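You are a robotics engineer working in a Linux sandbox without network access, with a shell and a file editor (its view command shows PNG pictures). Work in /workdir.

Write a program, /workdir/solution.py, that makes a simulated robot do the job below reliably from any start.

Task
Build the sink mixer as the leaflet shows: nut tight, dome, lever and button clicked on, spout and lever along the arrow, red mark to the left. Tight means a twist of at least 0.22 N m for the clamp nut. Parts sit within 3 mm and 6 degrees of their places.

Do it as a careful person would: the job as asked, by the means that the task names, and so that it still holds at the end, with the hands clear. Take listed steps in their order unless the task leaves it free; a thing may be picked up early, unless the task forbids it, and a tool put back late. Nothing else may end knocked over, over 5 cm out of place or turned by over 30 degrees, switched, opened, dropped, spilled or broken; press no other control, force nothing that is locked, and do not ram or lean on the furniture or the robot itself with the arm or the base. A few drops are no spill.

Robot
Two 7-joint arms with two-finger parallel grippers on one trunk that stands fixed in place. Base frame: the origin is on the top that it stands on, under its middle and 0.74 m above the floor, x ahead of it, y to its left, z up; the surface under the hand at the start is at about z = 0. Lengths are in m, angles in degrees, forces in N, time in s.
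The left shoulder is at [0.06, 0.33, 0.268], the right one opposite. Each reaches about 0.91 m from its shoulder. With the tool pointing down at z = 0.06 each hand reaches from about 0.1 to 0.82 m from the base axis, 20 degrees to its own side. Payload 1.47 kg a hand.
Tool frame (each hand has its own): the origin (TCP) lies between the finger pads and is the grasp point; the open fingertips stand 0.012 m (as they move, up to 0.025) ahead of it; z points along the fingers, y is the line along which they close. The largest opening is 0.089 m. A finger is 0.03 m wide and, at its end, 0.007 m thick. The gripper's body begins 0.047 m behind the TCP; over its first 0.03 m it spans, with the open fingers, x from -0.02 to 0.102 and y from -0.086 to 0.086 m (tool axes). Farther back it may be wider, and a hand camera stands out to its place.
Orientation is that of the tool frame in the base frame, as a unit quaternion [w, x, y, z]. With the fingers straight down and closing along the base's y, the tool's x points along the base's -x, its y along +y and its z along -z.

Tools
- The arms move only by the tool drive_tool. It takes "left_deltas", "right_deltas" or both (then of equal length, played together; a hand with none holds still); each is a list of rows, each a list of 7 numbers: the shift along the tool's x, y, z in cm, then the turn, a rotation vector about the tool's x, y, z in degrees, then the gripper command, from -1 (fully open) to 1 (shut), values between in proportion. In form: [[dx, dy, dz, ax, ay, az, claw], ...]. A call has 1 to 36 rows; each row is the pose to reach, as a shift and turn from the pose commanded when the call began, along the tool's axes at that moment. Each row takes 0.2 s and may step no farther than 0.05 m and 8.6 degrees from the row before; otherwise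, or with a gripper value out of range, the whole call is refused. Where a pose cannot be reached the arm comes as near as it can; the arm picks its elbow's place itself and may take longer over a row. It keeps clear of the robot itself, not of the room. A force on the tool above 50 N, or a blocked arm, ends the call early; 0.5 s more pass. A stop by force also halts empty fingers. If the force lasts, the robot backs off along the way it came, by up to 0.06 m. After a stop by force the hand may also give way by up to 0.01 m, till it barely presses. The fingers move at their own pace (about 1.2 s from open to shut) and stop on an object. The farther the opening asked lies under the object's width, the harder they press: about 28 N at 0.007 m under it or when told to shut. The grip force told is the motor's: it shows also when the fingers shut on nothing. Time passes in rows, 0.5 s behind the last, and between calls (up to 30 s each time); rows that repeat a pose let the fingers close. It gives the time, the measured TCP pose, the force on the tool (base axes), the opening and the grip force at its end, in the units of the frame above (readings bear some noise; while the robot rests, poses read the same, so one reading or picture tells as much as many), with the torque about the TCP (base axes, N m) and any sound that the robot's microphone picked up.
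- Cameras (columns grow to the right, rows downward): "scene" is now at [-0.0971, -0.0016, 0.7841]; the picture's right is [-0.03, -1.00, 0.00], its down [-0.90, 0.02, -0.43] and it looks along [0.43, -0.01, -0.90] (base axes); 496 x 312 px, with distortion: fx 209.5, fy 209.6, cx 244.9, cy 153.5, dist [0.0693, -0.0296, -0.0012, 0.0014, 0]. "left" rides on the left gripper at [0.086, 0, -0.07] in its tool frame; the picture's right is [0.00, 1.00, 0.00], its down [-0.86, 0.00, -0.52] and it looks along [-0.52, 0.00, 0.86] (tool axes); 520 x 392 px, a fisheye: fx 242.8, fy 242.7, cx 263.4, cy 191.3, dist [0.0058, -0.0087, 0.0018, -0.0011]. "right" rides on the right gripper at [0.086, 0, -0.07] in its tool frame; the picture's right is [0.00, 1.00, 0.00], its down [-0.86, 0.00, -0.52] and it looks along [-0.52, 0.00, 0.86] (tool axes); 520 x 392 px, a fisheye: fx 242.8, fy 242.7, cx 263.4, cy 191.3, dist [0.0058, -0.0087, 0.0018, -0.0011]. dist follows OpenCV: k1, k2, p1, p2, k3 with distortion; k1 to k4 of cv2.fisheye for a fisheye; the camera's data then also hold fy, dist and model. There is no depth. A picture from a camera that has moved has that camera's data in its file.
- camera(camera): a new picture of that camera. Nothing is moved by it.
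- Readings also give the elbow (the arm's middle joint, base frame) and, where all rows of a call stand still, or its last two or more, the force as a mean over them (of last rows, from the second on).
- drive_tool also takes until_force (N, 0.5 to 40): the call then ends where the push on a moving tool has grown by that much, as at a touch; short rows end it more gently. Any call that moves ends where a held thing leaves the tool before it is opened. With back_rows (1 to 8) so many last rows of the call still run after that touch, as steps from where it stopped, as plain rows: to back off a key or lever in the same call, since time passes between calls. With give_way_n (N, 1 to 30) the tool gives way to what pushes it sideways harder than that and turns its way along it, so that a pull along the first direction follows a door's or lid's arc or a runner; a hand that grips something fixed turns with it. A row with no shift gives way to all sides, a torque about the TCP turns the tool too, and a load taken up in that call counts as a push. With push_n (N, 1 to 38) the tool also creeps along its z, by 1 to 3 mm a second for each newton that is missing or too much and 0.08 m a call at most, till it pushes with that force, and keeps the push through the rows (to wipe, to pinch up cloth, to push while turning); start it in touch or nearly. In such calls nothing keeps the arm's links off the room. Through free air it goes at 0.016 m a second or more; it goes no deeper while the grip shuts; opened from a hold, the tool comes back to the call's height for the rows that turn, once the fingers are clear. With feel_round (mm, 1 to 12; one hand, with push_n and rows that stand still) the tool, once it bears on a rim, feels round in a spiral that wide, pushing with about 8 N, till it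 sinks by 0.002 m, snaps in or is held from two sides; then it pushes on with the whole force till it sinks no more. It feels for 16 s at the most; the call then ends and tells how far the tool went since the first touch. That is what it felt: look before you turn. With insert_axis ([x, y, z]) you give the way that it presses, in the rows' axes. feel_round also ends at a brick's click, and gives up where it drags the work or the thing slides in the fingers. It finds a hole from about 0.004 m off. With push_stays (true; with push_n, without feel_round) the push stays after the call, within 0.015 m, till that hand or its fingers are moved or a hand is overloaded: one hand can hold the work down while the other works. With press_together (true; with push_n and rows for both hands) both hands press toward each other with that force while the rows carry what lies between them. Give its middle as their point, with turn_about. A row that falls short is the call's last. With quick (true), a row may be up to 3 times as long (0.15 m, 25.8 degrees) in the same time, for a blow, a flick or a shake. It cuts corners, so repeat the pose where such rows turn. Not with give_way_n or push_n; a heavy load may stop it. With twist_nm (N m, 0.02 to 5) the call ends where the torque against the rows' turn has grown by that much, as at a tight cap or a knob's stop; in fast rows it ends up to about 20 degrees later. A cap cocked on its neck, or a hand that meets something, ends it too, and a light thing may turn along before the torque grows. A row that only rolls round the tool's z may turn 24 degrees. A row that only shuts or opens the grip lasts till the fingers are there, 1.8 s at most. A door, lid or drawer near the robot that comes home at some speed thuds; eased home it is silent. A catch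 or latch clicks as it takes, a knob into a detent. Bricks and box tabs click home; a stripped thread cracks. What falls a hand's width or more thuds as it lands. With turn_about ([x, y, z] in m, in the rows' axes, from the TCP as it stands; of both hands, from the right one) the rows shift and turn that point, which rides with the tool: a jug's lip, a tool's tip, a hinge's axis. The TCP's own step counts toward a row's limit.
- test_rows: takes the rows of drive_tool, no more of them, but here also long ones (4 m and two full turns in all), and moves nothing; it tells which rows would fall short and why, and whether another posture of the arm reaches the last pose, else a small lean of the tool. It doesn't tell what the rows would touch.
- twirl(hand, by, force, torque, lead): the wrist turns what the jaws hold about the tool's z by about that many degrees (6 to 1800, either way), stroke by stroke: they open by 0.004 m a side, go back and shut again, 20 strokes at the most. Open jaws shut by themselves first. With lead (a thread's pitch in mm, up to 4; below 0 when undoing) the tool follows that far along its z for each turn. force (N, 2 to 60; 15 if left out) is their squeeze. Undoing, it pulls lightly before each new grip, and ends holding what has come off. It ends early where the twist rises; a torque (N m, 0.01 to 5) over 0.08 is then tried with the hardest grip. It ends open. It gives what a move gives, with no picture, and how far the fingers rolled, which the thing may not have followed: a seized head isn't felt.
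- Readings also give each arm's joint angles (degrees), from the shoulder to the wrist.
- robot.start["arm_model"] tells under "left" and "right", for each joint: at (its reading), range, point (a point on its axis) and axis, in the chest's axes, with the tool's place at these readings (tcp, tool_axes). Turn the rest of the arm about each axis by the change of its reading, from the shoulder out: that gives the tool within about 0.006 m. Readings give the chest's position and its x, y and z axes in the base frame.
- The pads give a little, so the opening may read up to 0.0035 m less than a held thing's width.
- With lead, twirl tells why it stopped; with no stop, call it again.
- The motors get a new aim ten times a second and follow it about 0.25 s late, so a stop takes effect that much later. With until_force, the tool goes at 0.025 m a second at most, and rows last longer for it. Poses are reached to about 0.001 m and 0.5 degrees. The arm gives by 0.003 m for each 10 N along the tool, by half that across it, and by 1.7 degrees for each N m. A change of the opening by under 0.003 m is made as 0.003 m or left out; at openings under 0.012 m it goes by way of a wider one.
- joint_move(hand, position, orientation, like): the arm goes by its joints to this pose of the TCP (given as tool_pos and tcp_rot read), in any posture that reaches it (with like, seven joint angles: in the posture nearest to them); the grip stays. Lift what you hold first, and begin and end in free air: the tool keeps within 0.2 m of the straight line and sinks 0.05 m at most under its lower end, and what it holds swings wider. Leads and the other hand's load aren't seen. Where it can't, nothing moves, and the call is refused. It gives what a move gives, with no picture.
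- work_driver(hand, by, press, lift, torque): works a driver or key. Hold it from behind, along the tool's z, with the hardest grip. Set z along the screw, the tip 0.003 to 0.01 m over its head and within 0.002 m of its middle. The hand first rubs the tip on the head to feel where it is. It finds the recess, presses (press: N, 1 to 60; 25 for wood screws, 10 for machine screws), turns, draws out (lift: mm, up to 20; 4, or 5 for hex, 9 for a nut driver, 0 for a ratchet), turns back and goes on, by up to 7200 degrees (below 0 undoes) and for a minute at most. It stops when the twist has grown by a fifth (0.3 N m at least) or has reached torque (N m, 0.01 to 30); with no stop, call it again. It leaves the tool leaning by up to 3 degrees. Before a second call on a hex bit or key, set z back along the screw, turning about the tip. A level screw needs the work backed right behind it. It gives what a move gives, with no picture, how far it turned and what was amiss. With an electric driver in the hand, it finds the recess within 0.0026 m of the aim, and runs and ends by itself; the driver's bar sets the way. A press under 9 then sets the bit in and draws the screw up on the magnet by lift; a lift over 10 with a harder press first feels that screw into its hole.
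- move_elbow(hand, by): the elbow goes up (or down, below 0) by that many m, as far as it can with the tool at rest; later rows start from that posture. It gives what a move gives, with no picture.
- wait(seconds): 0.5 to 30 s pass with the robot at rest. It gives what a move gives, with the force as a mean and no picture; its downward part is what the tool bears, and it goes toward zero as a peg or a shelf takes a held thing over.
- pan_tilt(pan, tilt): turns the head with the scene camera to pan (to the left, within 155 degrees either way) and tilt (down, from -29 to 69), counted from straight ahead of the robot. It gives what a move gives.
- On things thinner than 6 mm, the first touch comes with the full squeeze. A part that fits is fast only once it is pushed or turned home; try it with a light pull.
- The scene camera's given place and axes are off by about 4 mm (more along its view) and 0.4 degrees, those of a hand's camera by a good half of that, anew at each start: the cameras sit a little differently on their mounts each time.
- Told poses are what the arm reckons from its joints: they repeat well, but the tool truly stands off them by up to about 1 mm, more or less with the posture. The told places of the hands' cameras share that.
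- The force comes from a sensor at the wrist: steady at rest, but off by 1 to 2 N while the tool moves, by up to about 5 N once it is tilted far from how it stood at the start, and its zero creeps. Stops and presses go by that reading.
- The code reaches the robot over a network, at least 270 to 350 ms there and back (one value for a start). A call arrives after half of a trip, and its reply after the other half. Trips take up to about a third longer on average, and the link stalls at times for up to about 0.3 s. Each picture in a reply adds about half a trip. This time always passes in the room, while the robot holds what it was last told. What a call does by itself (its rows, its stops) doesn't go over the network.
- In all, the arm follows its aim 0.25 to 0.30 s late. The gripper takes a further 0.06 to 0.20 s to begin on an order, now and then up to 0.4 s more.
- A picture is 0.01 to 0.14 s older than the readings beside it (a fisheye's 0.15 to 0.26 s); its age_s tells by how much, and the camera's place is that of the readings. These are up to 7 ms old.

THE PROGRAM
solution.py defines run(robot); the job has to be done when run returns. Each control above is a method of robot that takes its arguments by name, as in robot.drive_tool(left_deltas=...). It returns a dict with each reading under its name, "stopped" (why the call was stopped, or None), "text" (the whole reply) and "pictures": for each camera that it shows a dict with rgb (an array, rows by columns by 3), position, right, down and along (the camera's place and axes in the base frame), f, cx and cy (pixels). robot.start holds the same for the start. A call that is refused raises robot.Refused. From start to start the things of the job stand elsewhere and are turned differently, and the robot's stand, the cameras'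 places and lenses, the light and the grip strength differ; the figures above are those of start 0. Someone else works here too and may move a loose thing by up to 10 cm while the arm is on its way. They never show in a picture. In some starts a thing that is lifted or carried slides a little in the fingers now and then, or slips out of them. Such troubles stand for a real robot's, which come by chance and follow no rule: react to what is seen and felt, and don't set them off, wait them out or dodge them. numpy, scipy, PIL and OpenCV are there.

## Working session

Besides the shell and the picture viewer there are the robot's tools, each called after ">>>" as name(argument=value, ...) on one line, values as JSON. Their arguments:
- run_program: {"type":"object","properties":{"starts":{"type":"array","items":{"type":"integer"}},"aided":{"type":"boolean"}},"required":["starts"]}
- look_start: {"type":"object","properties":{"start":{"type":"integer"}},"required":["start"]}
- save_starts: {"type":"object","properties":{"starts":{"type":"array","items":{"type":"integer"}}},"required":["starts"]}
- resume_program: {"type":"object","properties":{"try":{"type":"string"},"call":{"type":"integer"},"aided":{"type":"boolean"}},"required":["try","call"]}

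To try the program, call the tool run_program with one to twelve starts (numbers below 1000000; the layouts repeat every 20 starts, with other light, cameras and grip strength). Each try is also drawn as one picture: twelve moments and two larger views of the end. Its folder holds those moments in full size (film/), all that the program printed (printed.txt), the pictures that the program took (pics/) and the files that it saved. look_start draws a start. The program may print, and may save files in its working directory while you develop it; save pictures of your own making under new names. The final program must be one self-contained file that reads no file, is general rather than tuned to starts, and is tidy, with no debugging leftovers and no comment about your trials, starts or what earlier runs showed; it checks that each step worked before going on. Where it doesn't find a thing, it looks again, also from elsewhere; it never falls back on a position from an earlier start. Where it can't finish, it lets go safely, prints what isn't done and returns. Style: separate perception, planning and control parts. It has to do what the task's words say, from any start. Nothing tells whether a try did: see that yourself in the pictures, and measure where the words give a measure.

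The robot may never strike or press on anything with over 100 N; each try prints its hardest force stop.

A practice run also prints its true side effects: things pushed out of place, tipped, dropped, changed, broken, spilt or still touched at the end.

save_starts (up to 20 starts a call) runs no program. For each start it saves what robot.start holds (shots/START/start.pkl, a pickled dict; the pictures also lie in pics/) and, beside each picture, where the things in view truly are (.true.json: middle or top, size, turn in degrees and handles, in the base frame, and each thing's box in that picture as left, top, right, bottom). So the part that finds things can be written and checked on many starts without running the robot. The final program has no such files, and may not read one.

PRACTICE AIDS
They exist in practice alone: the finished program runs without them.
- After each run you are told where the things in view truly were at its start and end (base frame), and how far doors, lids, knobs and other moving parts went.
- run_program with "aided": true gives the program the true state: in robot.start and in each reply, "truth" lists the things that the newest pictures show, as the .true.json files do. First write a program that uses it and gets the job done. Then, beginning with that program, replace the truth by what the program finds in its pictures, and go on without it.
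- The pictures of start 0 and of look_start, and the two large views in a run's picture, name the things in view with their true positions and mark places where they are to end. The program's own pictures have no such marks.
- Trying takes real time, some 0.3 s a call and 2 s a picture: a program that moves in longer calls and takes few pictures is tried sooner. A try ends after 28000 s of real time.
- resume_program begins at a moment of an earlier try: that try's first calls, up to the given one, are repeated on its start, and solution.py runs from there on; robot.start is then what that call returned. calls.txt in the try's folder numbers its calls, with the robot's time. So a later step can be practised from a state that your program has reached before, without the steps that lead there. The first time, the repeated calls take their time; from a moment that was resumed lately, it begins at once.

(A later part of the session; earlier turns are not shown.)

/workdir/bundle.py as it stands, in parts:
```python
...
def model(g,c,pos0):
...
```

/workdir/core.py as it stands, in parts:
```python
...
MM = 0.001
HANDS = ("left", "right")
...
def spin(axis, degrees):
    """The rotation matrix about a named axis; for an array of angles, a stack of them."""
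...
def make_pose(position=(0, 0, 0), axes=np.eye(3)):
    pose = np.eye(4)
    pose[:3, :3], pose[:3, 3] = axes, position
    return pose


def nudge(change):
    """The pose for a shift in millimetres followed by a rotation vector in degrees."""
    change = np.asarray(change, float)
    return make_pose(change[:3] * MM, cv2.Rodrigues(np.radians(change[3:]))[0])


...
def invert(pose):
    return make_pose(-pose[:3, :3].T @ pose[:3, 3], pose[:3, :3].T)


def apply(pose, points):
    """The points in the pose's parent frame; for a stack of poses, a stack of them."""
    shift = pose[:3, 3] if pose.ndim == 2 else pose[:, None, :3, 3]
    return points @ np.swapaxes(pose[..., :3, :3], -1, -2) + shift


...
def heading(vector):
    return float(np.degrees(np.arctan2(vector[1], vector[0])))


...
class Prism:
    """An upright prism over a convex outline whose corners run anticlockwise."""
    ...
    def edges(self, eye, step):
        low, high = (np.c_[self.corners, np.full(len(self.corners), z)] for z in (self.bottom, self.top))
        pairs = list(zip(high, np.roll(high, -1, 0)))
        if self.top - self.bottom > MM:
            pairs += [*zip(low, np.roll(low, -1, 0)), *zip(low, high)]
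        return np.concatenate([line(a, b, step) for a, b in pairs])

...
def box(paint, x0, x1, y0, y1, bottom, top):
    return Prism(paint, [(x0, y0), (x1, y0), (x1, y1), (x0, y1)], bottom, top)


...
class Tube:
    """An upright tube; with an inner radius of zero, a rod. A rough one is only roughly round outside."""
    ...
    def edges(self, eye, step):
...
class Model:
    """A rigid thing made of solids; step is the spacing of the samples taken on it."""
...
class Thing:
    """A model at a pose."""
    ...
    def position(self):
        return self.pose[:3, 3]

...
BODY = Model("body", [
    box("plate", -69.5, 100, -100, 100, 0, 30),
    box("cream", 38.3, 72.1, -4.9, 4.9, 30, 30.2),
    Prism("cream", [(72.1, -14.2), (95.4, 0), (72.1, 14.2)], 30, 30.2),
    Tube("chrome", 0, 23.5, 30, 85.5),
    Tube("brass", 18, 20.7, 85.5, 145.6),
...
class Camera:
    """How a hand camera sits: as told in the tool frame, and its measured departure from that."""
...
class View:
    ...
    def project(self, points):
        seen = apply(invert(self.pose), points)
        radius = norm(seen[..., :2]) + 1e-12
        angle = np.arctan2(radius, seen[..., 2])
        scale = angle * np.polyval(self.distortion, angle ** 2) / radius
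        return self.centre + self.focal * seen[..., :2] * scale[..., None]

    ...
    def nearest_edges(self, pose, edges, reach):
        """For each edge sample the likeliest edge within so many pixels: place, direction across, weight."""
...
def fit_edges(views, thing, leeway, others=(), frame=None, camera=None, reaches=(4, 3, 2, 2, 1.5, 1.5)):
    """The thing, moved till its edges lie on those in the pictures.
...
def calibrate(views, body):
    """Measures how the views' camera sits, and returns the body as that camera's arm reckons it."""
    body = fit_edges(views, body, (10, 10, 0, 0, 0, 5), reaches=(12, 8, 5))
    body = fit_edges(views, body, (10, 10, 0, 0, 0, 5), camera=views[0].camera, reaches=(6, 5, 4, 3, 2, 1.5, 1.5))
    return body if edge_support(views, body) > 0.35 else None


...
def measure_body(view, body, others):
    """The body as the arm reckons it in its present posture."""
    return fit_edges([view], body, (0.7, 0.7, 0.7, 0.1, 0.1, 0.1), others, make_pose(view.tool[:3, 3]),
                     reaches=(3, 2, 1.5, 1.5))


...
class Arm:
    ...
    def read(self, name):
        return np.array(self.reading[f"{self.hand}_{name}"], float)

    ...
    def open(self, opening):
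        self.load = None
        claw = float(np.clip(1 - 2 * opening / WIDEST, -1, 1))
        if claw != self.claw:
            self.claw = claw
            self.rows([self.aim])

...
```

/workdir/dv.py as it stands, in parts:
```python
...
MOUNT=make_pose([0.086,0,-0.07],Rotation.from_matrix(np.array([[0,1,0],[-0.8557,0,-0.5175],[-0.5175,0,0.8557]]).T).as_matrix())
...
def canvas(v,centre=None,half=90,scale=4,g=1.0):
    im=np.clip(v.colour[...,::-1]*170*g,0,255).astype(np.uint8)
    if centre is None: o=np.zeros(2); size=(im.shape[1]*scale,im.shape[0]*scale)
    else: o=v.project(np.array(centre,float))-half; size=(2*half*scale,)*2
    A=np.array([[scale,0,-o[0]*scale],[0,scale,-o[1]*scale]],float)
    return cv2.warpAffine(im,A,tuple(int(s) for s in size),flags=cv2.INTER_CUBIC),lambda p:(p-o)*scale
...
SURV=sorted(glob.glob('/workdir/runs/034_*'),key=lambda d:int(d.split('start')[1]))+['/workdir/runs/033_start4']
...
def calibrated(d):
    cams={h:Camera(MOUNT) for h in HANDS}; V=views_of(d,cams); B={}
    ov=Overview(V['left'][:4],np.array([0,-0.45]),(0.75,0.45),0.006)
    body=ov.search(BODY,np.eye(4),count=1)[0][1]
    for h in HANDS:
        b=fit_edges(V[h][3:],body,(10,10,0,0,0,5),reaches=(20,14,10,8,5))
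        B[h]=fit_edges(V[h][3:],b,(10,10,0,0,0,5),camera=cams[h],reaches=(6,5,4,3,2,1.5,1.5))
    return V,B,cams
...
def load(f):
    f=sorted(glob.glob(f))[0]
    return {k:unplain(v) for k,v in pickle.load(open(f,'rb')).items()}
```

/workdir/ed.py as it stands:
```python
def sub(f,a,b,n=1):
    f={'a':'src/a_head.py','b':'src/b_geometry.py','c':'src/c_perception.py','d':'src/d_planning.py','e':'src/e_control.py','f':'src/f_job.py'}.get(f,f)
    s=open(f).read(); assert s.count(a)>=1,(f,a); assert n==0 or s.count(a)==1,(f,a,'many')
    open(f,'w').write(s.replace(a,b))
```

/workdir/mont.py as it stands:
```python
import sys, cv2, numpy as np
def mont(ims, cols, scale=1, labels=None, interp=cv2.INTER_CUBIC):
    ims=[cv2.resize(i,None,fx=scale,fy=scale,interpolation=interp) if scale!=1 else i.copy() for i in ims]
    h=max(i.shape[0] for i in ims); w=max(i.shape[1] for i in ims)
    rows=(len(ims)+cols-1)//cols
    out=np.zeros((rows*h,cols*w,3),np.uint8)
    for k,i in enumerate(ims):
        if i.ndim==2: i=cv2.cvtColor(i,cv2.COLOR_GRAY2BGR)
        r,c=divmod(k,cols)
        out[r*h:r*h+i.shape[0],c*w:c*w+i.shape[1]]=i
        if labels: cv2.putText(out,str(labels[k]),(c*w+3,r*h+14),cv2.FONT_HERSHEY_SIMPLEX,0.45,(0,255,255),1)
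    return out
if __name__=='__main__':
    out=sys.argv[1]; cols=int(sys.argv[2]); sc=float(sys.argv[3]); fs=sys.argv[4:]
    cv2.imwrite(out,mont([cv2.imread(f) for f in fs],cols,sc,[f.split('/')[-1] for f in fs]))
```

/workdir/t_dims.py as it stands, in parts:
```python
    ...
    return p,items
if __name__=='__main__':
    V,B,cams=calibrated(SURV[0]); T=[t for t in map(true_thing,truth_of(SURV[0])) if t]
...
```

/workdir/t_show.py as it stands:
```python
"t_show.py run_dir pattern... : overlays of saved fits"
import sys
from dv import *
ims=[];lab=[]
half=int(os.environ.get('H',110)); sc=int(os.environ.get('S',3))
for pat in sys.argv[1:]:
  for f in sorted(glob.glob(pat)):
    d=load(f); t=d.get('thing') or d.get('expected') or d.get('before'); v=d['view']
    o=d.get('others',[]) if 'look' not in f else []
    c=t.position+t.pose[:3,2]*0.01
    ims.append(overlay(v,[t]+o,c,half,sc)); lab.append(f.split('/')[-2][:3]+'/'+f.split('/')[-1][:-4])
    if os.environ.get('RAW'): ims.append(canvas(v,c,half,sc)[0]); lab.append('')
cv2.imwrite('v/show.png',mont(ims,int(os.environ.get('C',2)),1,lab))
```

```bash
cd /workdir; grep -h -v -E "^   [lr] |^cand|align" runs/040*/log.txt | cut -c1-200
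```

```text
body right [359.72  49.55   0.  ] 179.98473390666413 [-3.64  0.4   0.73 -0.29 -0.16  0.18]
body left [360.2   49.91   0.  ] 179.95900683256247 [ 0.29  0.82 -6.77 -0.1   0.1  -0.09]
plan base ring left yaw 165 lean 25 turn 0 cost 9.6
closely base ring [ 1.62 -0.7   0.    0.    0.    0.  ]
held base ring [0.42 0.43] [-0.8   0.21 -0.07 -0.02 -0.21 -0.  ] [ 0.06  0.02 -1.15 -0.04 -0.27 -0.  ]
axis [-0.25 -0.15] held off [-1.1  -0.24]
held base ring [0.43 0.46] [-0.03  0.   -0.05 -0.02 -0.18 -0.  ] [ 0.95 -0.19 -1.11 -0.03  0.07  0.  ]
axis [-0.24  0.06] held off [-1.02 -0.15]
inserted base ring short -0.7 M [-0.01 -0.08  0.01]
height base ring [-0.11 -0.21 -0.12  0.11  0.01 -0.  ] 0.53 0.54
plan slip ring left yaw 105 lean 0 turn 0 cost 3.5
closely slip ring [-0.04  0.31  0.    0.    0.    0.  ]
held slip ring [0.54 0.59] [-0.1   0.12 -0.12  0.01 -0.25 -0.  ] [ 1.45  0.25 -1.85  0.01  0.23  0.  ]
axis [-0.04  0.08] held off [ 0.12 -0.16]
held slip ring [0.57 0.6 ] [ 0.1  -0.05 -0.11  0.02 -0.23  0.  ] [ 0.69 -0.01 -0.73  0.02 -0.42 -0.  ]
axis [-0.16 -0.08] held off [0.12 0.71]
inserted slip ring short -0.2 M [-0.03 -0.12  0.02]
PROBE slip ring x [-0.48 -2.93] [-1.18  2.1 ] y [ 0.2  -4.23] [-0.49  1.23] centre -0.83 -0.14
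height slip ring [ 0.04  0.14 -0.78  0.   -0.01  0.  ] 0.63 0.67
plan spout left yaw 94 lean 0 turn 86 cost 4.0
closely spout [-0.3   0.45  0.    0.    0.   -0.34]
TROUBLE the spout slipped out of the fingers
plan spout left yaw 104 lean 15 turn 76 cost 7.9
closely spout [-0.51  0.57  0.    0.    0.   -0.37]
held spout [0.34 0.5 ] [ 0.36  0.14 -0.1   0.02  0.07  0.65] [ 0.79  0.33 -1.    0.06  2.76  0.31]
axis [ 0.39 -0.08] held off [ 0.71 -0.28]
held spout [0.5  0.49] [ 0.03 -0.05  0.    0.01  0.05 -0.13] [ 0.04 -0.05 -0.02  0.01  0.07 -0.14]
axis [0.43 0.02] held off [0.27 0.27]
inserted spout short 0.6 M [ 0.06 -0.27 -0.01]
PROBE spout x [ 0.33 -3.1 ] [-0.4  2.4] y [ 0.18 -2.9 ] [-0.56  2.  ] centre -0.03 -0.19
height spout [ 0.06  0.04 -1.03 -0.09  1.02  0.69] 0.33 0.6
plan slip ring left yaw 105 lean 0 turn 0 cost 3.6
closely slip ring [ 0.44 -0.39  0.    0.    0.    0.  ]
held slip ring [0.52 0.6 ] [-0.15  0.1  -0.14 -0.   -0.24  0.  ] [ 1.44  0.21 -1.82  0.01  0.14 -0.  ]
axis [0.01 0.06] held off [ 0.08 -0.09]
held slip ring [0.57 0.6 ] [ 0.31  0.04 -0.11  0.   -0.2  -0.  ] [ 1.62  0.13 -1.57  0.01  0.38  0.  ]
axis [-0.1  -0.24] held off [-0.48  0.01]
inserted slip ring short 1.4 M [ 0.04 -0.17  0.03]
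PROBE slip ring x [-0.36 -5.83] [-0.79  1.46] y [ 0.13 -3.6 ] [-0.72  1.64] centre -0.57 -0.3
height slip ring [ 0.2   0.21  0.93  0.    0.11 -0.  ] 0.52 0.61
plan cartridge right yaw -84 lean 0 turn 84 cost 5.9
closely cartridge [ 0.09 -0.63  0.    0.    0.    3.09]
held cartridge [0.59 0.61] [-0.01  0.16  0.05  0.12 -0.23 -0.81] [ 0.1   0.09 -1.63  0.09 -1.86 -0.61]
axis [-0.37 -0.09] held off [0.06 0.33]
held cartridge [0.61 0.63] [-0.09 -0.03  0.06  0.08 -0.22  0.06] [-0.98 -0.04  1.22  0.08 -0.47  0.21]
axis [-0.22 -0.24] held off [-0.2   0.02]
inserted cartridge short 0.1 M [ 0.02  0.02 -0.02]
PROBE cartridge x [ 0.38 -2.2 ] [-0.44  2.3 ] y [-0.51 -2.9 ] [-0.69  2.5 ] centre -0.03 -0.6
height cartridge [ 0.06 -0.01  0.    0.13  0.14  1.44] 0.62 0.63
plan nut right yaw -120 lean 0 turn 0 cost 4.6
closely nut [ 0.44 -0.04  0.    0.    0.    0.  ]
held nut [0.67 0.72] [-0.22  0.27 -0.1   0.   -0.1  -0.  ] [-0.19  0.27 -0.94 -0.01 -1.7   0.  ]
axis [-0.02 -0.15] held off [0.14 0.12]
held nut [0.68 0.72] [ 0.03  0.03 -0.08 -0.   -0.08  0.  ] [ 0.12  0.05 -0.85 -0.01 -1.35  0.  ]
axis [ 0.21 -0.2 ] held off [-0.75  0.08]
inserted nut short -0.5 M [0.03 0.01 0.  ]
height nut [-0.09  0.06  0.5   0.05 -0.19 -0.  ] 0.81 0.82
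plan dome left yaw -135 lean 0 turn 0 cost 5.0
TROUBLE the left arm could not reach where it had to go
plan dome left yaw 165 lean 0 turn 0 cost 5.0
TROUBLE the left arm found no way to its next posture
plan dome left yaw 45 lean 0 turn 0 cost 5.0
TROUBLE the left arm found no way to its next posture
plan dome left yaw 105 lean 0 turn 0 cost 5.0
TROUBLE the left arm could not reach where it had to go
body right [309.72 -49.91   0.  ] 179.9888814386529 [-1.87  0.09 -3.65 -0.27  0.23 -0.12]
body left [309.55 -50.28   0.  ] 179.81791347937 [-1.66 -0.57  1.63 -0.12 -0.11  0.03]
plan base ring left yaw 15 lean 0 turn 0 cost 2.8
closely base ring [ 1.15 -0.09  0.    0.    0.    0.  ]
TROUBLE the fingers did not shut on the base ring
plan base ring left yaw -165 lean 0 turn 0 cost 2.8
closely base ring [10.21 94.23  0.    0.    0.    0.  ]
plan base ring left yaw 165 lean 0 turn 0 cost 2.6
closely base ring [ 0.04 -0.35  0.    0.    0.    0.  ]
held base ring [0.52 0.59] [-0.91 -0.01 -0.2  -0.01 -0.21  0.  ] [ 0.84  0.29 -1.91  0.02  1.07 -0.  ]
axis [0.09 0.1 ] held off [-1.14  0.3 ]
held base ring [0.54 0.61] [ 0.08  0.03 -0.11 -0.02 -0.06 -0.  ] [ 1.8   0.3  -1.71  0.01  1.23  0.  ]
axis [0.12 0.22] held off [-0.21  0.14]
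inserted base ring short -1.2 M [-0.01 -0.01  0.  ]
height base ring [ 0.11 -0.06  1.91 -0.03  0.04 -0.  ] 0.5 0.51
plan slip ring left yaw 105 lean 0 turn 0 cost 3.4
closely slip ring [0.31 0.62 0.   0.   0.   0.  ]
held slip ring [0.56 0.64] [-0.44  0.25 -0.2  -0.01 -0.33 -0.  ] [ 0.75  0.22 -1.59 -0.01 -0.09  0.  ]
axis [0.17 0.37] held off [-0.16  0.34]
held slip ring [0.6  0.64] [ 0.13  0.11 -0.16 -0.   -0.22  0.  ] [ 1.05  0.02 -1.24 -0.01  0.07  0.  ]
axis [-0.06  0.24] held off [ 0.09 -0.09]
inserted slip ring short 0.9 M [-0.06 -0.02  0.01]
PROBE slip ring x [-0.3  -3.07] [-0.83  1.28] y [ 0.06 -3.9 ] [-0.84  0.78] centre -0.56 -0.39
height slip ring [-0.08  0.13 -0.19 -0.02  0.02 -0.  ] 0.66 0.68
plan spout left yaw -162 lean 0 turn -18 cost 4.4
closely spout [ 0.68  0.51  0.    0.    0.   -0.21]
held spout [0.47 0.6 ] [-0.1   0.25  0.16  0.03 -0.03  0.01] [-0.27  0.1  -1.89  0.01 -0.17  0.38]
axis [ 0.32 -0.09] held off [-0.86  0.19]
held spout [0.62 0.59] [-0.01 -0.02  0.01  0.    0.02 -0.1 ] [-0.11  0.13  0.73  0.08 -0.12  0.01]
axis [0.45 0.13] held off [-1.11 -0.51]
inserted spout short 1.6 M [ 0.12 -0.24  0.05]
PROBE spout x [ 0.37 -2.4 ] [-0.45  2.49] y [ 0.29 -2.5 ] [-0.55  2.2 ] centre -0.04 -0.13
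height spout [-0.38  0.12  0.03 -0.31  0.08  0.2 ] 0.41 0.53
plan slip ring left yaw 105 lean 0 turn 0 cost 7.9
closely slip ring [ 0.19 -0.12  0.    0.    0.    0.  ]
held slip ring [0.54 0.65] [-0.52  0.21 -0.2  -0.01 -0.31  0.  ] [ 0.73  0.24 -1.75 -0.03 -0.09 -0.  ]
axis [0.26 0.  ] held off [-0.07 -0.83]
held slip ring [0.62 0.63] [-0.    0.03  0.03 -0.04 -0.01 -0.  ] [-0.28  0.04  0.34 -0.04 -0.34  0.  ]
axis [0.08 0.03] held off [-0.02 -0.07]
inserted slip ring short 1.7 M [ 0.11 -0.12 -0.01]
PROBE slip ring x [ 0.62 -2.4 ] [-0.36  2.11] y [ 0.23 -2.19] [-0.54  1.61] centre 0.13 -0.15
height slip ring [-0.13 -0.02  2.11  0.    0.11  0.  ] 0.4 0.68
plan cartridge left yaw -6 lean 0 turn 6 cost 7.3
closely cartridge [ 0.25 -0.15  0.    0.    0.   61.46]
plan cartridge left yaw 55 lean 0 turn -56 cost 7.8
TROUBLE the left arm found no way to its next posture
plan cartridge left yaw 100 lean 0 turn -56 cost 10.7
closely cartridge [ 0.17  0.53  0.    0.    0.   -1.05]
held cartridge [0.47 0.48] [-0.57  0.17 -0.02  0.05 -0.06 -0.31] [-0.5   0.15 -0.44  0.06 -0.48 -0.46]
axis [0.04 0.37] held off [0.8  0.18]
held cartridge [0.5 0.5] [ 0.02  0.03 -0.01  0.07 -0.02 -0.42] [ 0.03  0.02  0.04  0.09  0.07 -0.55]
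axis [-0.15  0.28] held off [-0.53 -0.62]
inserted cartridge short 0.2 M [ 0.02 -0.04  0.  ]
PROBE cartridge x [-0.15 -2.48] [-0.68  2.68] y [ 0.41 -3.95] [-0.15  2.83] centre -0.41 0.13
height cartridge [ 0.18 -0.06  0.27  0.06  0.3  -2.19] 0.53 0.61
plan nut right yaw 165 lean 15 turn 0 cost 7.5
closely nut [1.04 1.47 0.   0.   0.   0.  ]
held nut [0.62 0.71] [-0.47  0.02 -0.13 -0.    0.01 -0.  ] [-0.01  0.02 -1.22  0.   -0.67 -0.  ]
axis [0.13 0.02] held off [-0.76  0.42]
held nut [0.69 0.7 ] [ 0.04  0.01 -0.13  0.01 -0.05 -0.  ] [ 0.42  0.   -0.95  0.02 -0.54  0.  ]
axis [0.07 0.02] held off [0.05 0.07]
inserted nut short -1.1 M [-0.04 -0.02  0.01]
height nut [ 0.    0.2   0.4  -0.14 -0.34 -0.  ] 0.72 0.79
plan dome right yaw 165 lean 25 turn 0 cost 9.6
closely dome [ 1.69 -0.44  0.    0.    0.    0.  ]
held dome [0.34 0.35] [-0.61  0.11 -0.04  0.01  0.06 -0.  ] [ 0.74  0.1  -1.16  0.01  1.69  0.  ]
axis [ 0.19 -0.07] held off [-0.92  0.1 ]
held dome [0.34 0.36] [-0.02  0.05 -0.03 -0.    0.06  0.  ] [ 1.03  0.05 -0.45  0.02  2.14  0.  ]
axis [ 0.07 -0.17] held off [ 0.39 -0.04]
inserted dome short 0.3 M [ 0.01 -0.05  0.  ]
height dome [-0.05  0.01 -0.91 -0.06 -0.16 -0.  ] 0.34 0.38
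plan lever right yaw -178 lean 0 turn -2 cost 3.2
closely lever [ 0.3  -0.42  0.    0.    0.    0.04]
held lever [0.48 0.56] [-1.28  0.12 -0.13 -0.01  0.07 -0.48] [-0.15  0.03 -1.72  0.01 -0.01 -0.67]
axis [-0.16 -0.11] held off [-1.47  0.38]
held lever [0.48 0.57] [ 0.05  0.02 -0.12 -0.02  0.03 -0.05] [ 0.97 -0.06 -1.47 -0.   -0.14  0.03]
axis [ 0.08 -0.27] held off [-0.45 -0.18]
inserted lever short 9.0 M [-0.02 -0.09  0.  ]
felt 0.6
PROBE lever x [-0.44 -3.28] [-1.17  2.78] y [ 0.76 -2.3 ] [0.08 1.81] centre -0.81 0.42
TROUBLE the right arm was stopped: stopped in row 2 (right hand): the held thing left the tool; the commanded pose is now the measured one
```

```bash
cd /workdir; cat > t_scale.py <<'EOF'
from dv import *
def body_model(s,h=30,top=145.6,R=20.7):
    return Model("body", [
    box("plate", -69.5*s, 100*s, -100*s, 100*s, 0, h),
    box("cream", 38.3*s, 72.1*s, -4.9, 4.9, h, h+.2),
    Prism("cream", [(72.1*s, -14.2), (95.4*s, 0), (72.1*s, 14.2)], h, h+.2),
    Tube("chrome", 0, 23.5, h, 85.5),
    Tube("brass", 18, R, 85.5, top),
    Tube("black", 20, R+.1, 95, 97.6),
    Tube("black", 20, R+.1, 123.3, 125.9)], step=4 * MM)
def resid(views,t):
    out=[]
    for v in views:
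        e=v.edges(t,[])
        if len(e):
            f,a,w=v.nearest_edges(t.pose,e,1.5); r=((v.project(apply(t.pose,e[:,:3]))-f)*a).sum(1); out.append(np.c_[r,w])
    o=np.concatenate(out); return (o[:,1]*np.minimum(o[:,0]**2,1)).sum()/o[:,1].sum()
if __name__=='__main__':
  S=(0.99,0.995,1,1.005,1.01); tot=[]
  for d in SURV[:8]:
    V,B,cams=calibrated(d)
    for h in HANDS:
        row=[];errs=[]
        for s in S:
            t=fit_edges(V[h],Thing(body_model(s),B[h].pose),(10,10,0,0,0,5),camera=cams[h],reaches=(3,2,1.5,1.5))
            row.append(resid(V[h],t)); errs.append((MOUNT[:3,:3]@cams[h].error[:3])[[0,2]])
        print(d[-8:],h,np.round(row,3)*100,errs[2],errs[4]-errs[2]); tot.append(row+list(errs[2]))
  print(np.mean(tot,0)*100)
EOF
python3 t_scale.py
```

```text
4_start0 left [28.1 24.6 25.3 29.3 29.9] [ 2.52 -6.46] [ 1.42 -1.64]
4_start0 right [23.9 22.8 23.5 26.  29. ] [-1.01  0.61] [ 1.53 -1.42]
_start21 left [28.8 28.4 29.7 31.2 32.3] [ 2.3  -1.58] [ 1.8  -1.61]
_start21 right [29.1 26.6 25.4 27.7 31.6] [-1.48  1.15] [ 1.31 -1.46]
_start42 left [28.5 25.2 26.7 30.8 30.4] [ 0.43 -0.03] [ 1.6  -1.78]
_start42 right [27.5 26.2 25.8 26.3 28. ] [0.76 1.66] [ 1.28 -1.6 ]
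_start63 left [15.7 15.  16.9 18.7 20. ] [ 0.99 -2.37] [ 0.68 -2.85]
_start63 right [22.5 17.  16.9 21.7 21.2] [ 0.78 -1.1 ] [ 1.33 -2.34]
_start85 left [28.9 27.8 26.9 27.7 29.7] [-1.26 -1.2 ] [ 1.77 -1.59]
_start85 right [24.  23.6 25.7 28.5 30. ] [ 2.25 -0.44] [ 1.5  -2.14]
start106 left [25.2 22.8 23.4 25.4 26.9] [ 2.65 -1.59] [ 0.53 -2.59]
start106 right [26.3 24.  25.7 29.5 30.6] [ 0.08 -1.3 ] [ 0.94 -2.22]
start127 left [26.8 25.4 25.6 27.2 29.5] [ 2.44 -1.02] [ 1.35 -1.64]
start127 right [25.1 23.  25.7 28.6 31.9] [1.9  1.04] [ 1.06 -1.46]
start149 left [26.1 24.4 25.1 27.8 29.2] [ 0.36 -1.79] [ 1.45 -1.96]
start149 right [24.3 24.  26.  29.6 32.6] [ 1.49 -2.22] [ 1.61 -1.56]
[  25.67   23.81   24.63   27.24   28.92   94.98 -104.1 ]
```

```bash
cd /workdir; grep -B7 "TROUBLE the left\|TROUBLE the right\|TROUBLE the fingers" runs/040_start8/log.txt | cut -c1-260; grep -B5 -m2 "TROUBLE the left" runs/040_start0/log.txt | cut -c1-360; grep -h -A12 "^inserted dome\|^inserted nut" runs/040_start8/log.txt | cut -c1-300
```

```text
   l drive 123.7 [155.3 -52.9 102.1] w 0.0759 F [-0.2  0.   0.3]  
cand base ring 0.8 0.68 [156.56 -52.81   0.  ] 0.0
closely base ring [ 1.15 -0.09  0.    0.    0.    0.  ]
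   l drive 125.8 [156.3 -52.9  43.3] w 0.0759 F [-0.1  0.   0.1]  
   l drive 127.9 [156.3 -52.3  22.4] w 0.0759 F [-0.4  0.3  0.2] {'until_force': 5} 
   l drive 130.4 [156.1 -53.2  24.2] w 0.0 F [-0.4  0.9  5.2]  
   l drive 132.9 [155.8 -53.3  23.8] w 0.07 F [0.  0.2 0.3]  
TROUBLE the fingers did not shut on the base ring
--
   l joint 354.5 [ 173.4 -161.6  280.2] w 0.042 F [ 0.2  0.1 -0.1]  
   l drive 356.4 [ 173.7 -161.6  142. ] w 0.042 F [-0.3 -0.5 -0.3]  
cand cartridge 0.61 0.67 [ 173.39 -161.46    0.  ] -124.7
closely cartridge [ 0.25 -0.15  0.    0.    0.   61.46]
plan cartridge left yaw 55 lean 0 turn -56 cost 7.8
   l drive 361.4 [ 173.5 -161.5  280.8] w 0.042 F [-0.3 -0.3  0. ]  
   l joint 363.6 [ 173.6 -161.5  280.3] w 0.042 F [ 0.  -0.2  0. ]  
TROUBLE the left arm found no way to its next posture
--
   r drive 693.0 [311.5 -49.2 221.9] w 0.0235 F [-2.6 -1.6 16.1]  
   r drive 694.2 [311.4 -49.  221.9] w 0.0235 F [-5.3 -3.8 21.6]  
   r drive 695.5 [311.4 -48.9 221.9] w 0.0235 F [-7.1 -5.5 27.3]  
   r drive 696.8 [311.4 -48.7 221.8] w 0.0241 F [-8.7 -6.7 31.3]  
   r drive 698.1 [311.3 -48.8 221.8] w 0.0244 F [-10.   -8.   35.1]  
   r drive 699.4 [311.1 -49.1 221. ] w 0.0249 F [-11.1  -9.   36.9]  ['heard: snap']
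   r drive 700.6 [310.  -50.7 226.1] w 0.0255 F [-0.3  0.4 -0.2]  ['stopped in row 2 (right hand): the held thing left the tool; the commanded pose is now the measured one']
TROUBLE the right arm was stopped: stopped in row 2 (right hand): the held thing left the tool; the commanded pose is now the measured one
   r drive 621.4 [359.1  50.1 280.3] w 0.0887 F [ 0.  -0.1 -0.1]  
   r joint 623.9 [ 304.6 -503.7  319.4] w 0.0887 F [ 0.  -0.1 -0.1]  
   l drive 625.6 [305.  503.6 320. ] w 0.0684 F [-0.4 -0.5  0.8]  
   l joint 630.4 [ 117.7 -143.9  280.5] w 0.0684 F [ 0.  -0.1  0.7]  
   l drive 631.7 [ 117.8 -143.4  250.8] w 0.0684 F [-0.3 -0.1  0.5]  ['left hand out of reach, approached as far as the arm can: row 2 (row 2: the arm would meet the other arm; short by 0.029 m and 0.0 degrees)']
TROUBLE the left arm could not reach where it had to go
plan dome left yaw 165 lean 0 turn 0 cost 5.0
   l drive 637.4 [ 118.  -143.4  280.5] w 0.0684 F [-0.4 -0.2  0.3]  
   l joint 639.5 [ 117.7 -143.   281.3] w 0.0684 F [-0.8 -0.1  0.8]  
   l joint 641.2 [ 117.7 -143.   281.2] w 0.0684 F [-0.2  0.2  0.5]  
TROUBLE the left arm found no way to its next posture
inserted nut short -1.1 M [-0.04 -0.02  0.01]
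   r drive 456.0 [307.4 -48.8 173.2] w 0.0619 F [-0.3  0.2 -0.1]  
   r drive 457.6 [307.6 -49.4 221.7] w 0.0619 F [-0.2  0.3 -0.1]  
   r drive 459.1 [309.7 -49.1 221.7] w 0.0619 F [-0.2  0.2  0. ]  
   r drive 460.1 [309.8 -49.1 221.7] w 0.0619 F [-0.2  0.4 -0.1]  
   r drive 461.8 [310.  -49.3 196.2] w 0.0619 F [-0.1  0.3  0. ]  
    align [ 0.21  0.59 -0.36] [-0.13 -0.1  -0.04]
   r drive 463.0 [310.  -50.4 193.9] w 0.0619 F [-0.3  0.2 -0.2]  
   r drive 465.1 [310.1 -50.5 168.3] w 0.0619 F [-0.1  0.1 -0.2] {'until_force': 5} 
   r twirl 496.3 [310.  -50.1 167. ] w 0.0745 F [-0.2  0.  -0.3] {'by': 360, 'force': 20, 'torque': 0.33, 'lead': 2} ['fingers rolled: 360.0', 'strokes: 4']
   r twirl 527.2 [309.4 -49.8 166.6] w 0.0739 F [-0.6 -0.1 -0.2] {'by': 360, 'force': 20, 'torque': 0.33, 'lead': 2} ['fingers rolled: 360.0', 'strokes: 4']
   r twirl 565.8 [309.2 -49.7 165.8] w 0.0748 F [-0.4 -0.2 -0.1] {'by': 360, 'force': 20, 'torque': 0.33, 'lead': 2} ['fingers rolled: 312.0', 'strokes: 5', 'stopped: the twist at the wrist rose to the torque asked for']
   r drive 567.2 [309.4 -49.9 222. ] w 0.0748 F [-0.4 -0.1 -0.1]  
--
inserted dome short 0.3 M [ 0.01 -0.05  0.  ]
   r drive 608.1 [312.6 -50.7 179.4] w 0.0619 F [-0.4  0.1 -0.3]  
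   r drive 609.5 [312.5 -51.4 222. ] w 0.0619 F [-0.4  0.3 -0.5]  
   r drive 611.4 [309.6 -50.9 221.1] w 0.0619 F [-0.5  0.2 -0.1]  
   r drive 612.8 [309.8 -50.6 221.6] w 0.028 F [-0.2  0.3 -0.4]  
   r drive 614.3 [310.  -50.4 204.8] w 0.028 F [-0.2  0.2 -0.1]  
    align [ 0.21 -0.32 -0.46] [0.13 0.1  0.01]
   r drive 615.6 [310.2 -50.2 201.8] w 0.028 F [-0.4  0.4 -0.1]  
   r drive 618.0 [310.2 -49.9 193.5] w 0.028 F [-0.5  0.1  0.8] {'until_force': 5} ["stopped in row 8 (right hand): the force on the tool changed by as much as was asked; the commanded pose now lies on the row's line, as far along as the tool got"]
   r drive 619.3 [310.6 -49.6 193.4] w 0.028 F [-0.5 -0.2  3.8]  
   r drive 620.5 [310.5 -49.5 193.3] w 0.028 F [-0.9 -1.   9. ]  
   r drive 621.8 [310.6 -49.  193.4] w 0.0283 F [-1.9 -2.4 13.1]  
   r drive 623.6 [311.  -48.4 191.9] w 0.0305 F [-2.9 -1.4 15.2]  ['heard: snap']
```

```bash
cd /workdir; cat > t_bundle.py <<'EOF'
"joint Gauss-Newton on model dimensions, with per-dataset pose (+camera) marginalised"
from dv import *
def residuals(sets,model,reach=1.5):
    pass
def bundle(make,p,sets,leeway,cam=False,iters=4,prior=1.0,fixed=()):
    "sets: list of [views, pose, others]; edge samples keep their order when dims change a little"
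    keys=[k for k in p if k not in fixed]; p=dict(p); p0=dict(p)
    for it in range(iters):
        m=make(**p); H=np.eye(len(keys))/prior**2; g=np.array([p[k]-p0[k] for k in keys])/prior**2; tot=[]
        for S in sets:
            views,pose,others=S; c=views[0].camera
            t=fit_edges(views,Thing(m,pose),leeway,others,camera=c if cam else None,reaches=(2.5,1.5,1.5)); S[1]=t.pose
            J=[];R=[];W=[]
            lw=np.r_[leeway,(3,3,4,.3,.3,.3) if cam else (0,)*6]; free=np.flatnonzero(lw)
            for v in views:
                eye=apply(invert(t.pose),v.eye); e=v.edges(t,others)
                if not len(e): continue
                f,a,w=v.nearest_edges(t.pose,e,1.5)
                res=lambda P,pose=t.pose:((v.project(apply(pose,P))-f)*a).sum(1)
                r=res(e[:,:3]); cols=[]
                for k in keys:
                    m2=make(**{**p,k:p[k]+0.02}); e2=np.concatenate([s.edges(eye,m.step) for s in m2.solids])
                    e1=np.concatenate([s.edges(eye,m.step) for s in m.solids])
                    i1=cdist(e,e1).argmin(1)
                    if len(e1)==len(e2): cols.append((res(e2[i1,:3])-r)/0.02)
                    else: cols.append(0*r)
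                for i in free:
                    d=0.01*np.eye(12)[i]
                    if i<6: cols.append((res(e[:,:3],t.pose@nudge(d[:6]))-r)/0.01)
                    else:
                        e0=c.error.copy(); c.error=e0+d[6:]; cols.append((res(e[:,:3])-r)/0.01); c.error=e0
                J.append(np.array(cols).T);R.append(r);W.append(w/(1+(r/0.5)**2))
            if not J: continue
            J=np.concatenate(J);R=np.concatenate(R);W=np.concatenate(W); n=len(keys)
            A=J.T*W@J; b=J.T*W@R; A[n:,n:]+=np.diag(lw[free]**-2.0)
            K=A[:n,n:]@np.linalg.inv(A[n:,n:]); H+=A[:n,:n]-K@A[n:,:n]; g+=b[:n]-K@b[n:]
            tot.append(np.sqrt((W*R*R).sum()/W.sum()))
        step=-np.linalg.solve(H,g)
        for k,s in zip(keys,step): p[k]=float(np.round(p[k]+np.clip(s,-1,1),3))
        print(round(np.mean(tot),3),{k:round(p[k],2) for k in p},flush=True)
    print('sd',dict(zip(keys,np.sqrt(np.diag(np.linalg.inv(H))).round(2).tolist())))
    return p
def body(x0,x1,y,z0,a0,a1,a2,aw,ah,Rc,zc,ri,R,top,o1,o2,o3,o4):
    return Model("body", [box("plate", x0, x1, -y, y, z0, 30), box("cream", a0, a1, -aw, aw, 30, 30.2), Prism("cream", [(a1, -ah), (a2, 0), (a1, ah)], 30, 30.2),
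    Tube("chrome", 0, Rc, 30, zc), Tube("brass", ri, R, zc, top), Tube("black", 20, R+.1, o1, o2), Tube("black", 20, R+.1, o3, o4)], step=4.07 * MM)
if __name__=='__main__':
    sets=[]
    for d in SURV[:12]:
        V,B,cams=calibrated(d)
        for h in HANDS: sets.append([V[h],B[h].pose,[]])
    p=dict(x0=-69.2,x1=99.55,y=99.55,z0=0,a0=38.1,a1=71.8,a2=95,aw=4.9,ah=14.2,Rc=23.5,zc=85.5,ri=18,R=20.7,top=145.6,o1=95,o2=97.6,o3=123.3,o4=125.9)
    bundle(body,p,sets,(10,10,0,0,0,5),cam=True,iters=6,fixed=('z0',))
    E=np.array([MOUNT[:3,:3]@s[0][0].camera.error[:3] for s in sets]); print(E.mean(0),E.std(0))
EOF
time python3 t_bundle.py
```

```text
0.359 {'x0': -69.32, 'x1': 99.61, 'y': 99.51, 'z0': 0, 'a0': 37.72, 'a1': 71.47, 'a2': 95.42, 'aw': 5.05, 'ah': 14.6, 'Rc': 23.63, 'zc': 85.19, 'ri': 17.95, 'R': 20.57, 'top': 145.85, 'o1': 94.7, 'o2': 97.25, 'o3': 122.96, 'o4': 125.99}
0.351 {'x0': -69.39, 'x1': 99.62, 'y': 99.49, 'z0': 0, 'a0': 37.51, 'a1': 71.27, 'a2': 95.62, 'aw': 5.14, 'ah': 14.81, 'Rc': 23.5, 'zc': 84.61, 'ri': 17.91, 'R': 20.46, 'top': 146.04, 'o1': 94.5, 'o2': 96.65, 'o3': 122.74, 'o4': 126.34}
0.348 {'x0': -69.45, 'x1': 99.61, 'y': 99.48, 'z0': 0, 'a0': 37.37, 'a1': 71.15, 'a2': 95.72, 'aw': 5.19, 'ah': 14.94, 'Rc': 23.68, 'zc': 84.13, 'ri': 17.87, 'R': 20.38, 'top': 146.14, 'o1': 94.34, 'o2': 95.65, 'o3': 122.57, 'o4': 126.88}
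0.343 {'x0': -69.48, 'x1': 99.6, 'y': 99.47, 'z0': 0, 'a0': 37.29, 'a1': 71.06, 'a2': 95.77, 'aw': 5.21, 'ah': 15.0, 'Rc': 23.8, 'zc': 83.74, 'ri': 17.85, 'R': 20.31, 'top': 146.2, 'o1': 94.21, 'o2': 94.8, 'o3': 122.42, 'o4': 127.32}
0.336 {'x0': -69.5, 'x1': 99.59, 'y': 99.47, 'z0': 0, 'a0': 37.25, 'a1': 71.0, 'a2': 95.81, 'aw': 5.23, 'ah': 15.03, 'Rc': 23.88, 'zc': 83.51, 'ri': 17.83, 'R': 20.26, 'top': 146.23, 'o1': 94.11, 'o2': 94.4, 'o3': 122.32, 'o4': 127.59}
0.333 {'x0': -69.52, 'x1': 99.58, 'y': 99.46, 'z0': 0, 'a0': 37.22, 'a1': 70.97, 'a2': 95.83, 'aw': 5.24, 'ah': 15.05, 'Rc': 23.93, 'zc': 83.4, 'ri': 17.81, 'R': 20.23, 'top': 146.26, 'o1': 94.09, 'o2': 94.24, 'o3': 122.24, 'o4': 127.75}
sd {'x0': 0.02, 'x1': 0.03, 'y': 0.02, 'a0': 0.08, 'a1': 0.08, 'a2': 0.17, 'aw': 0.04, 'ah': 0.12, 'Rc': 0.02, 'zc': 0.08, 'ri': 0.02, 'R': 0.01, 'top': 0.05, 'o1': 0.11, 'o2': 0.11, 'o3': 0.09, 'o4': 0.09}
[ 0.14  0.06 -1.09] [1.37 1.65 1.92]
real	4m4.405s
user	4m6.988s
sys	0m4.434s
```

```bash
cd /workdir; python3 - <<'EOF'
from ed import sub
sub('b','''    box("plate", -69.5, 100, -100, 100, 0, 30),
    box("cream", 38.3, 72.1, -4.9, 4.9, 30, 30.2),
    Prism("cream", [(72.1, -14.2), (95.4, 0), (72.1, 14.2)], 30, 30.2),
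    Tube("chrome", 0, 23.5, 30, 85.5),
    Tube("brass", 18, 20.7, 85.5, 145.6),
    Tube("black", 20, 20.8, 95, 97.6),
    Tube("black", 20, 20.8, 123.3, 125.9)], step=4 * MM)''','''    box("plate", -69.5, 99.6, -99.5, 99.5, 0, 30),
    box("cream", 37.2, 71, -5.2, 5.2, 30, 30.2),
    Prism("cream", [(71, -15), (95.8, 0), (71, 15)], 30, 30.2),
    Tube("chrome", 0, 23.8, 30, 84.5),
    Tube("brass", 17.8, 20.4, 84.5, 146)], step=4 * MM)''')
EOF
python3 build.py; cat > t1.py <<'EOF'
from dv import *
ims=[]
for f,h in (('runs/040_start8','right'),('runs/040_start0','left')):
    d=load(f+'/000*'); V=d['views']; vs=V[8:12] if h=='right' else V[12:16]
    b=d['bodies'][0 if h=='right' else 1]
    for v in vs[:2]:
        c=b.position+(0,0,0.125)
        ims+=[canvas(v,c,60,5,1.5)[0]]
cv2.imwrite('v/a.png',mont(ims,2))
EOF
python3 t1.py
```

```text
(no output)
```

View /workdir/v/a.png

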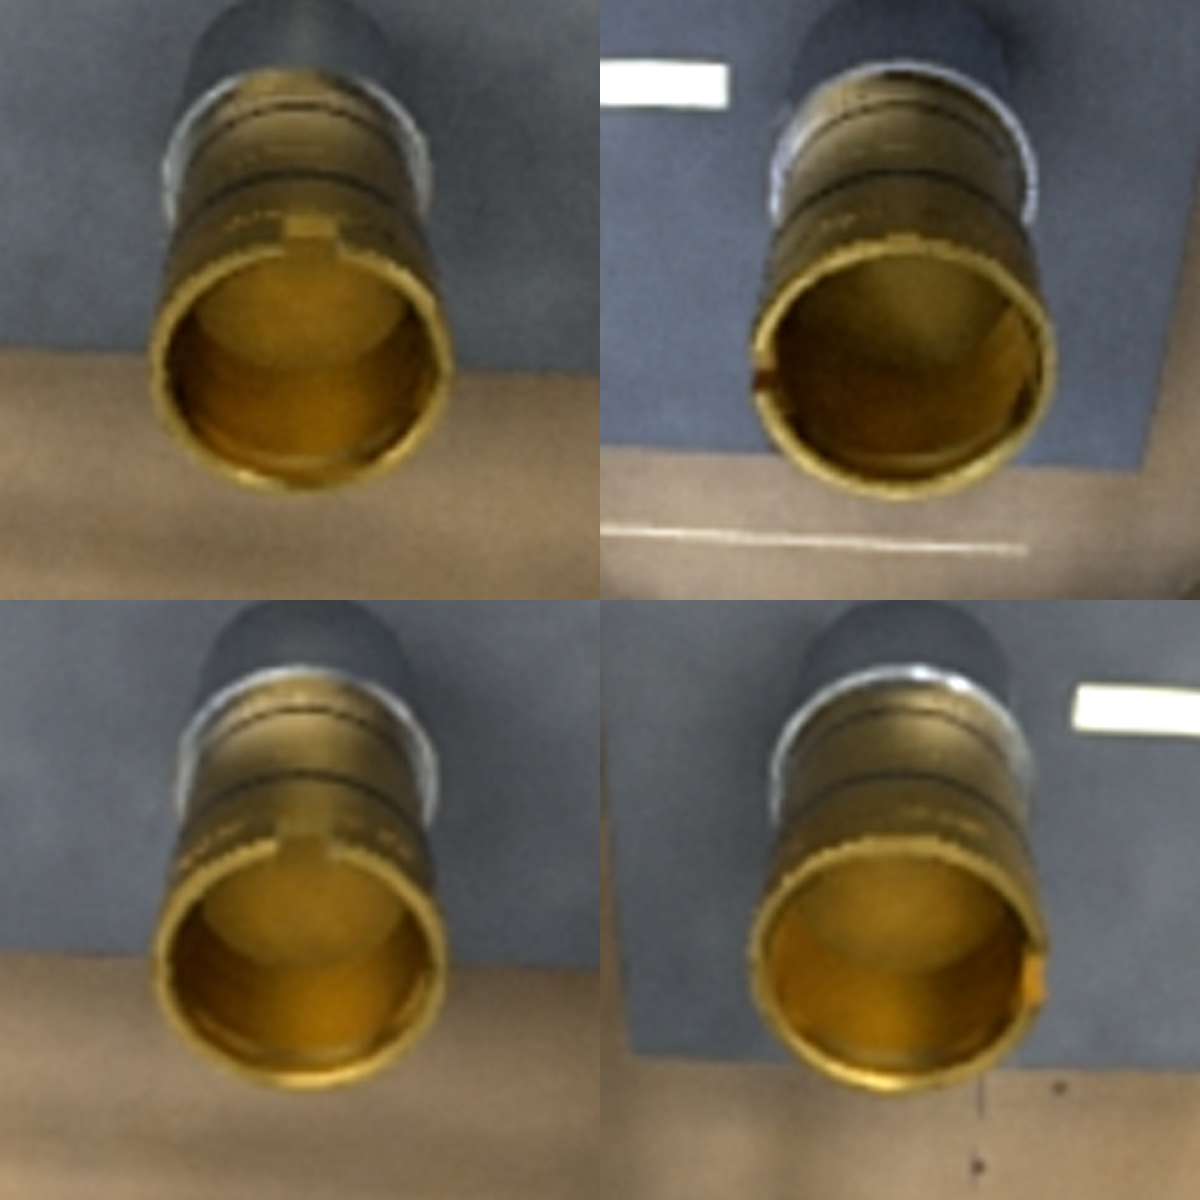

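```bash
cd /workdir; python3 - <<'EOF'
from ed import sub
sub('b','''    Tube("brass", 17.8, 20.4, 84.5, 146)], step=4 * MM)''','''    Tube("brass", 0, 20.4, 84.5, 116),
    Tube("brass", 17.8, 20.4, 116, 146)], step=4 * MM)''')
EOF
python3 build.py; cat > t_probe.py <<'EOF'
"re-estimates held-minus-axis with the present code and compares with the touch probes"
import sys,re
from dv import *
def recal(d):
    s=load(d+'/000*'); V=s['views']; n=len(V)-8; out={}
    for k,h in enumerate(('right','left')):
        close=V[n+4*k:n+4*k+4]; mine=close+[v for v in V[:n] if np.allclose(v.camera.mount,close[0].camera.mount)]
        cam=Camera(close[0].camera.mount)
        for v in mine: v.camera=cam
        out[cam.mount.tobytes()]=(cam,calibrate(mine,s['bodies'][k]))
    return out
def cases(d):
    cal=recal(d); log=open(d+'/log.txt').read().split('\n'); fs=sorted(glob.glob(d+'/*held*')); i=-1; ax=None; out=[]
    for l in log:
        if l.startswith('held '): i+=1
        if l.startswith('axis'): ax=np.array(l.split('held off')[1].strip(' []').split(),float)
        if l.startswith('stuck') or l.startswith('felt'): pass
        if l.startswith('PROBE'):
            c=np.array(l.split('centre')[1].split(),float); D=load(fs[i]); v=D['view']; v.camera,body=cal[v.camera.mount.tobytes()]
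            flat=spin('z',heading(v.tool[:,0]))[:2,:2]; D['others'][0]=body
            out.append((D,flat,flat.T@ax-c,fs[i]))
    return out
if __name__=='__main__':
  for d in sorted(sum((glob.glob(a) for a in sys.argv[1:]),[])):
    for D,flat,truth,f in cases(d):
        v,t,o=D['view'],D['thing'],D['others']
        b=measure_body(v,o[0],[t,*o[1:]]); axis=apply(b.pose,np.array([0,0,.15]))[:2]
        row=[]
        for lz,lp in ((0.2,0.3),(1,0.3),(3,3)):
            h=fit_edges([v],t,(2,0.5,lz,0.2,lp,0 if t.model.round else 3),o,make_pose(t.position,v.tool[:3,:3]))
            row+=[flat.T@(h.position[:2]-axis)*1000-truth, round((h.position-t.position)[2]*1000,2)]
        print(f[5:8],f.split('/')[1][9:],f[-13:-4].rjust(10),*row)
EOF
python3 t_probe.py 'runs/040*'
```

```text
040 0  slip_ring [-1.02 -0.07] 0.01 [-0.96 -0.07] 0.08 [-0.49 -0.17] 0.65
040 0  eld_spout [-0.57 -0.07] 0.18 [-0.76 -0.16] -0.21 [-0.72 -0.15] -0.22
040 0  slip_ring [-0.74 -0.16] 0.01 [-0.66 -0.16] 0.1 [-0.2  -0.22] 0.67
040 0  cartridge [-0.67 -0.56] -0.05 [-1.16 -0.55] -0.94 [-1.47 -0.55] -1.39
040 8  slip_ring [-0.85 -0.31] 0.04 [-0.68 -0.3 ] 0.23 [-0.39 -0.27] 0.53
040 8  eld_spout [-0.18 -0.09] -0.15 [-0.23 -0.1 ] -0.33 [-0.2  -0.12] -0.34
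040 8  slip_ring [-0.14 -0.03] -0.1 [-0.58  0.03] -0.63 [-0.65  0.05] -0.7
040 8  cartridge [-0.88  0.25] -0.02 [-0.98  0.24] -0.18 [-0.92  0.25] 0.22
040 8  eld_lever [-1.02  0.39] 0.09 [-0.7  0.4] 0.49 [-0.63  0.41] 0.58
```

```bash
cd /workdir; cat > t1.py <<'EOF'
from t_probe import *
for d in sorted(glob.glob('runs/040*')):
    for D,flat,truth,f in cases(d):
        v,t,o=D['view'],D['thing'],D['others']; P=np.array([0,0,.146])
        h=fit_edges([v],t,(2,0.5,0.2,0.2,0.3,0 if t.model.round else 3),o,make_pose(t.position,v.tool[:3,:3]))
        real=h.position[:2]-flat@truth*MM
        b=measure_body(v,o[0],[t,*o[1:]])
        c=fit_edges([v],Thing(Model('c',BODY.solids[-1:],1.5*MM),o[0].pose),(2,2,0,0,0,0),[t,*o[1:]],reaches=(3,2,1.5,1.5))
        print(f.split('/')[1][9:],f[-13:-4].rjust(10),*[flat.T@(apply(x.pose,P)[:2]-real)*1000 for x in (o[0],b,c)],'dz',round(apply(b.pose,P)[2]*1000-146,2),'cam',v.camera.error, 'held moved',flat.T@(h.position-t.position)[:2]*1000)
EOF
python3 t1.py;  H=90 S=4 C=3 python3 t_show.py runs/040_start8/*held_cart* runs/040_start8/*held_lever* runs/040_start8/*held_nut*
```

```text
0  slip_ring [0.89 0.24] [1.01 0.07] [ 0.86 -0.19] dz 0.07 cam [ 0.2   1.78 -5.79  0.13  0.11 -0.08] held moved [-0.25  0.02]
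0  eld_spout [0.37 0.17] [0.57 0.07] [ 0.53 -0.11] dz -0.06 cam [ 0.2   1.78 -5.79  0.13  0.11 -0.08] held moved [-0.87  0.15]
0  slip_ring [0.47 0.38] [0.74 0.16] [0.41 0.01] dz 0.37 cam [ 0.2   1.78 -5.79  0.13  0.11 -0.08] held moved [-0.27  0.02]
0  cartridge [0.44 0.45] [0.67 0.56] [0.81 0.58] dz 0.13 cam [-3.55  1.04  1.56 -0.15 -0.19  0.18] held moved [-0.53 -0.  ]
8  slip_ring [0.97 0.28] [0.84 0.31] [0.86 0.23] dz 0.12 cam [-1.8   0.1   2.47  0.02 -0.07  0.03] held moved [-0.3  0.1]
8  eld_spout [0.16 0.04] [0.18 0.09] [0.13 0.09] dz -0.08 cam [-1.8   0.1   2.47  0.02 -0.07  0.03] held moved [-0.62  0.1 ]
8  slip_ring [0.14 0.04] [0.14 0.03] [ 0.18 -0.08] dz 0.17 cam [-1.8   0.1   2.47  0.02 -0.07  0.03] held moved [-0.4  0. ]
8  cartridge [ 0.87 -0.01] [ 0.88 -0.25] [ 1.03 -0.18] dz 0.06 cam [-1.8   0.1   2.47  0.02 -0.07  0.03] held moved [-0.43  0.06]
8  eld_lever [ 1.03 -0.24] [ 1.02 -0.39] [ 1.03 -0.24] dz -0.41 cam [-1.82  0.91 -2.58 -0.07  0.23 -0.14] held moved [-0.35 -0.  ]
```

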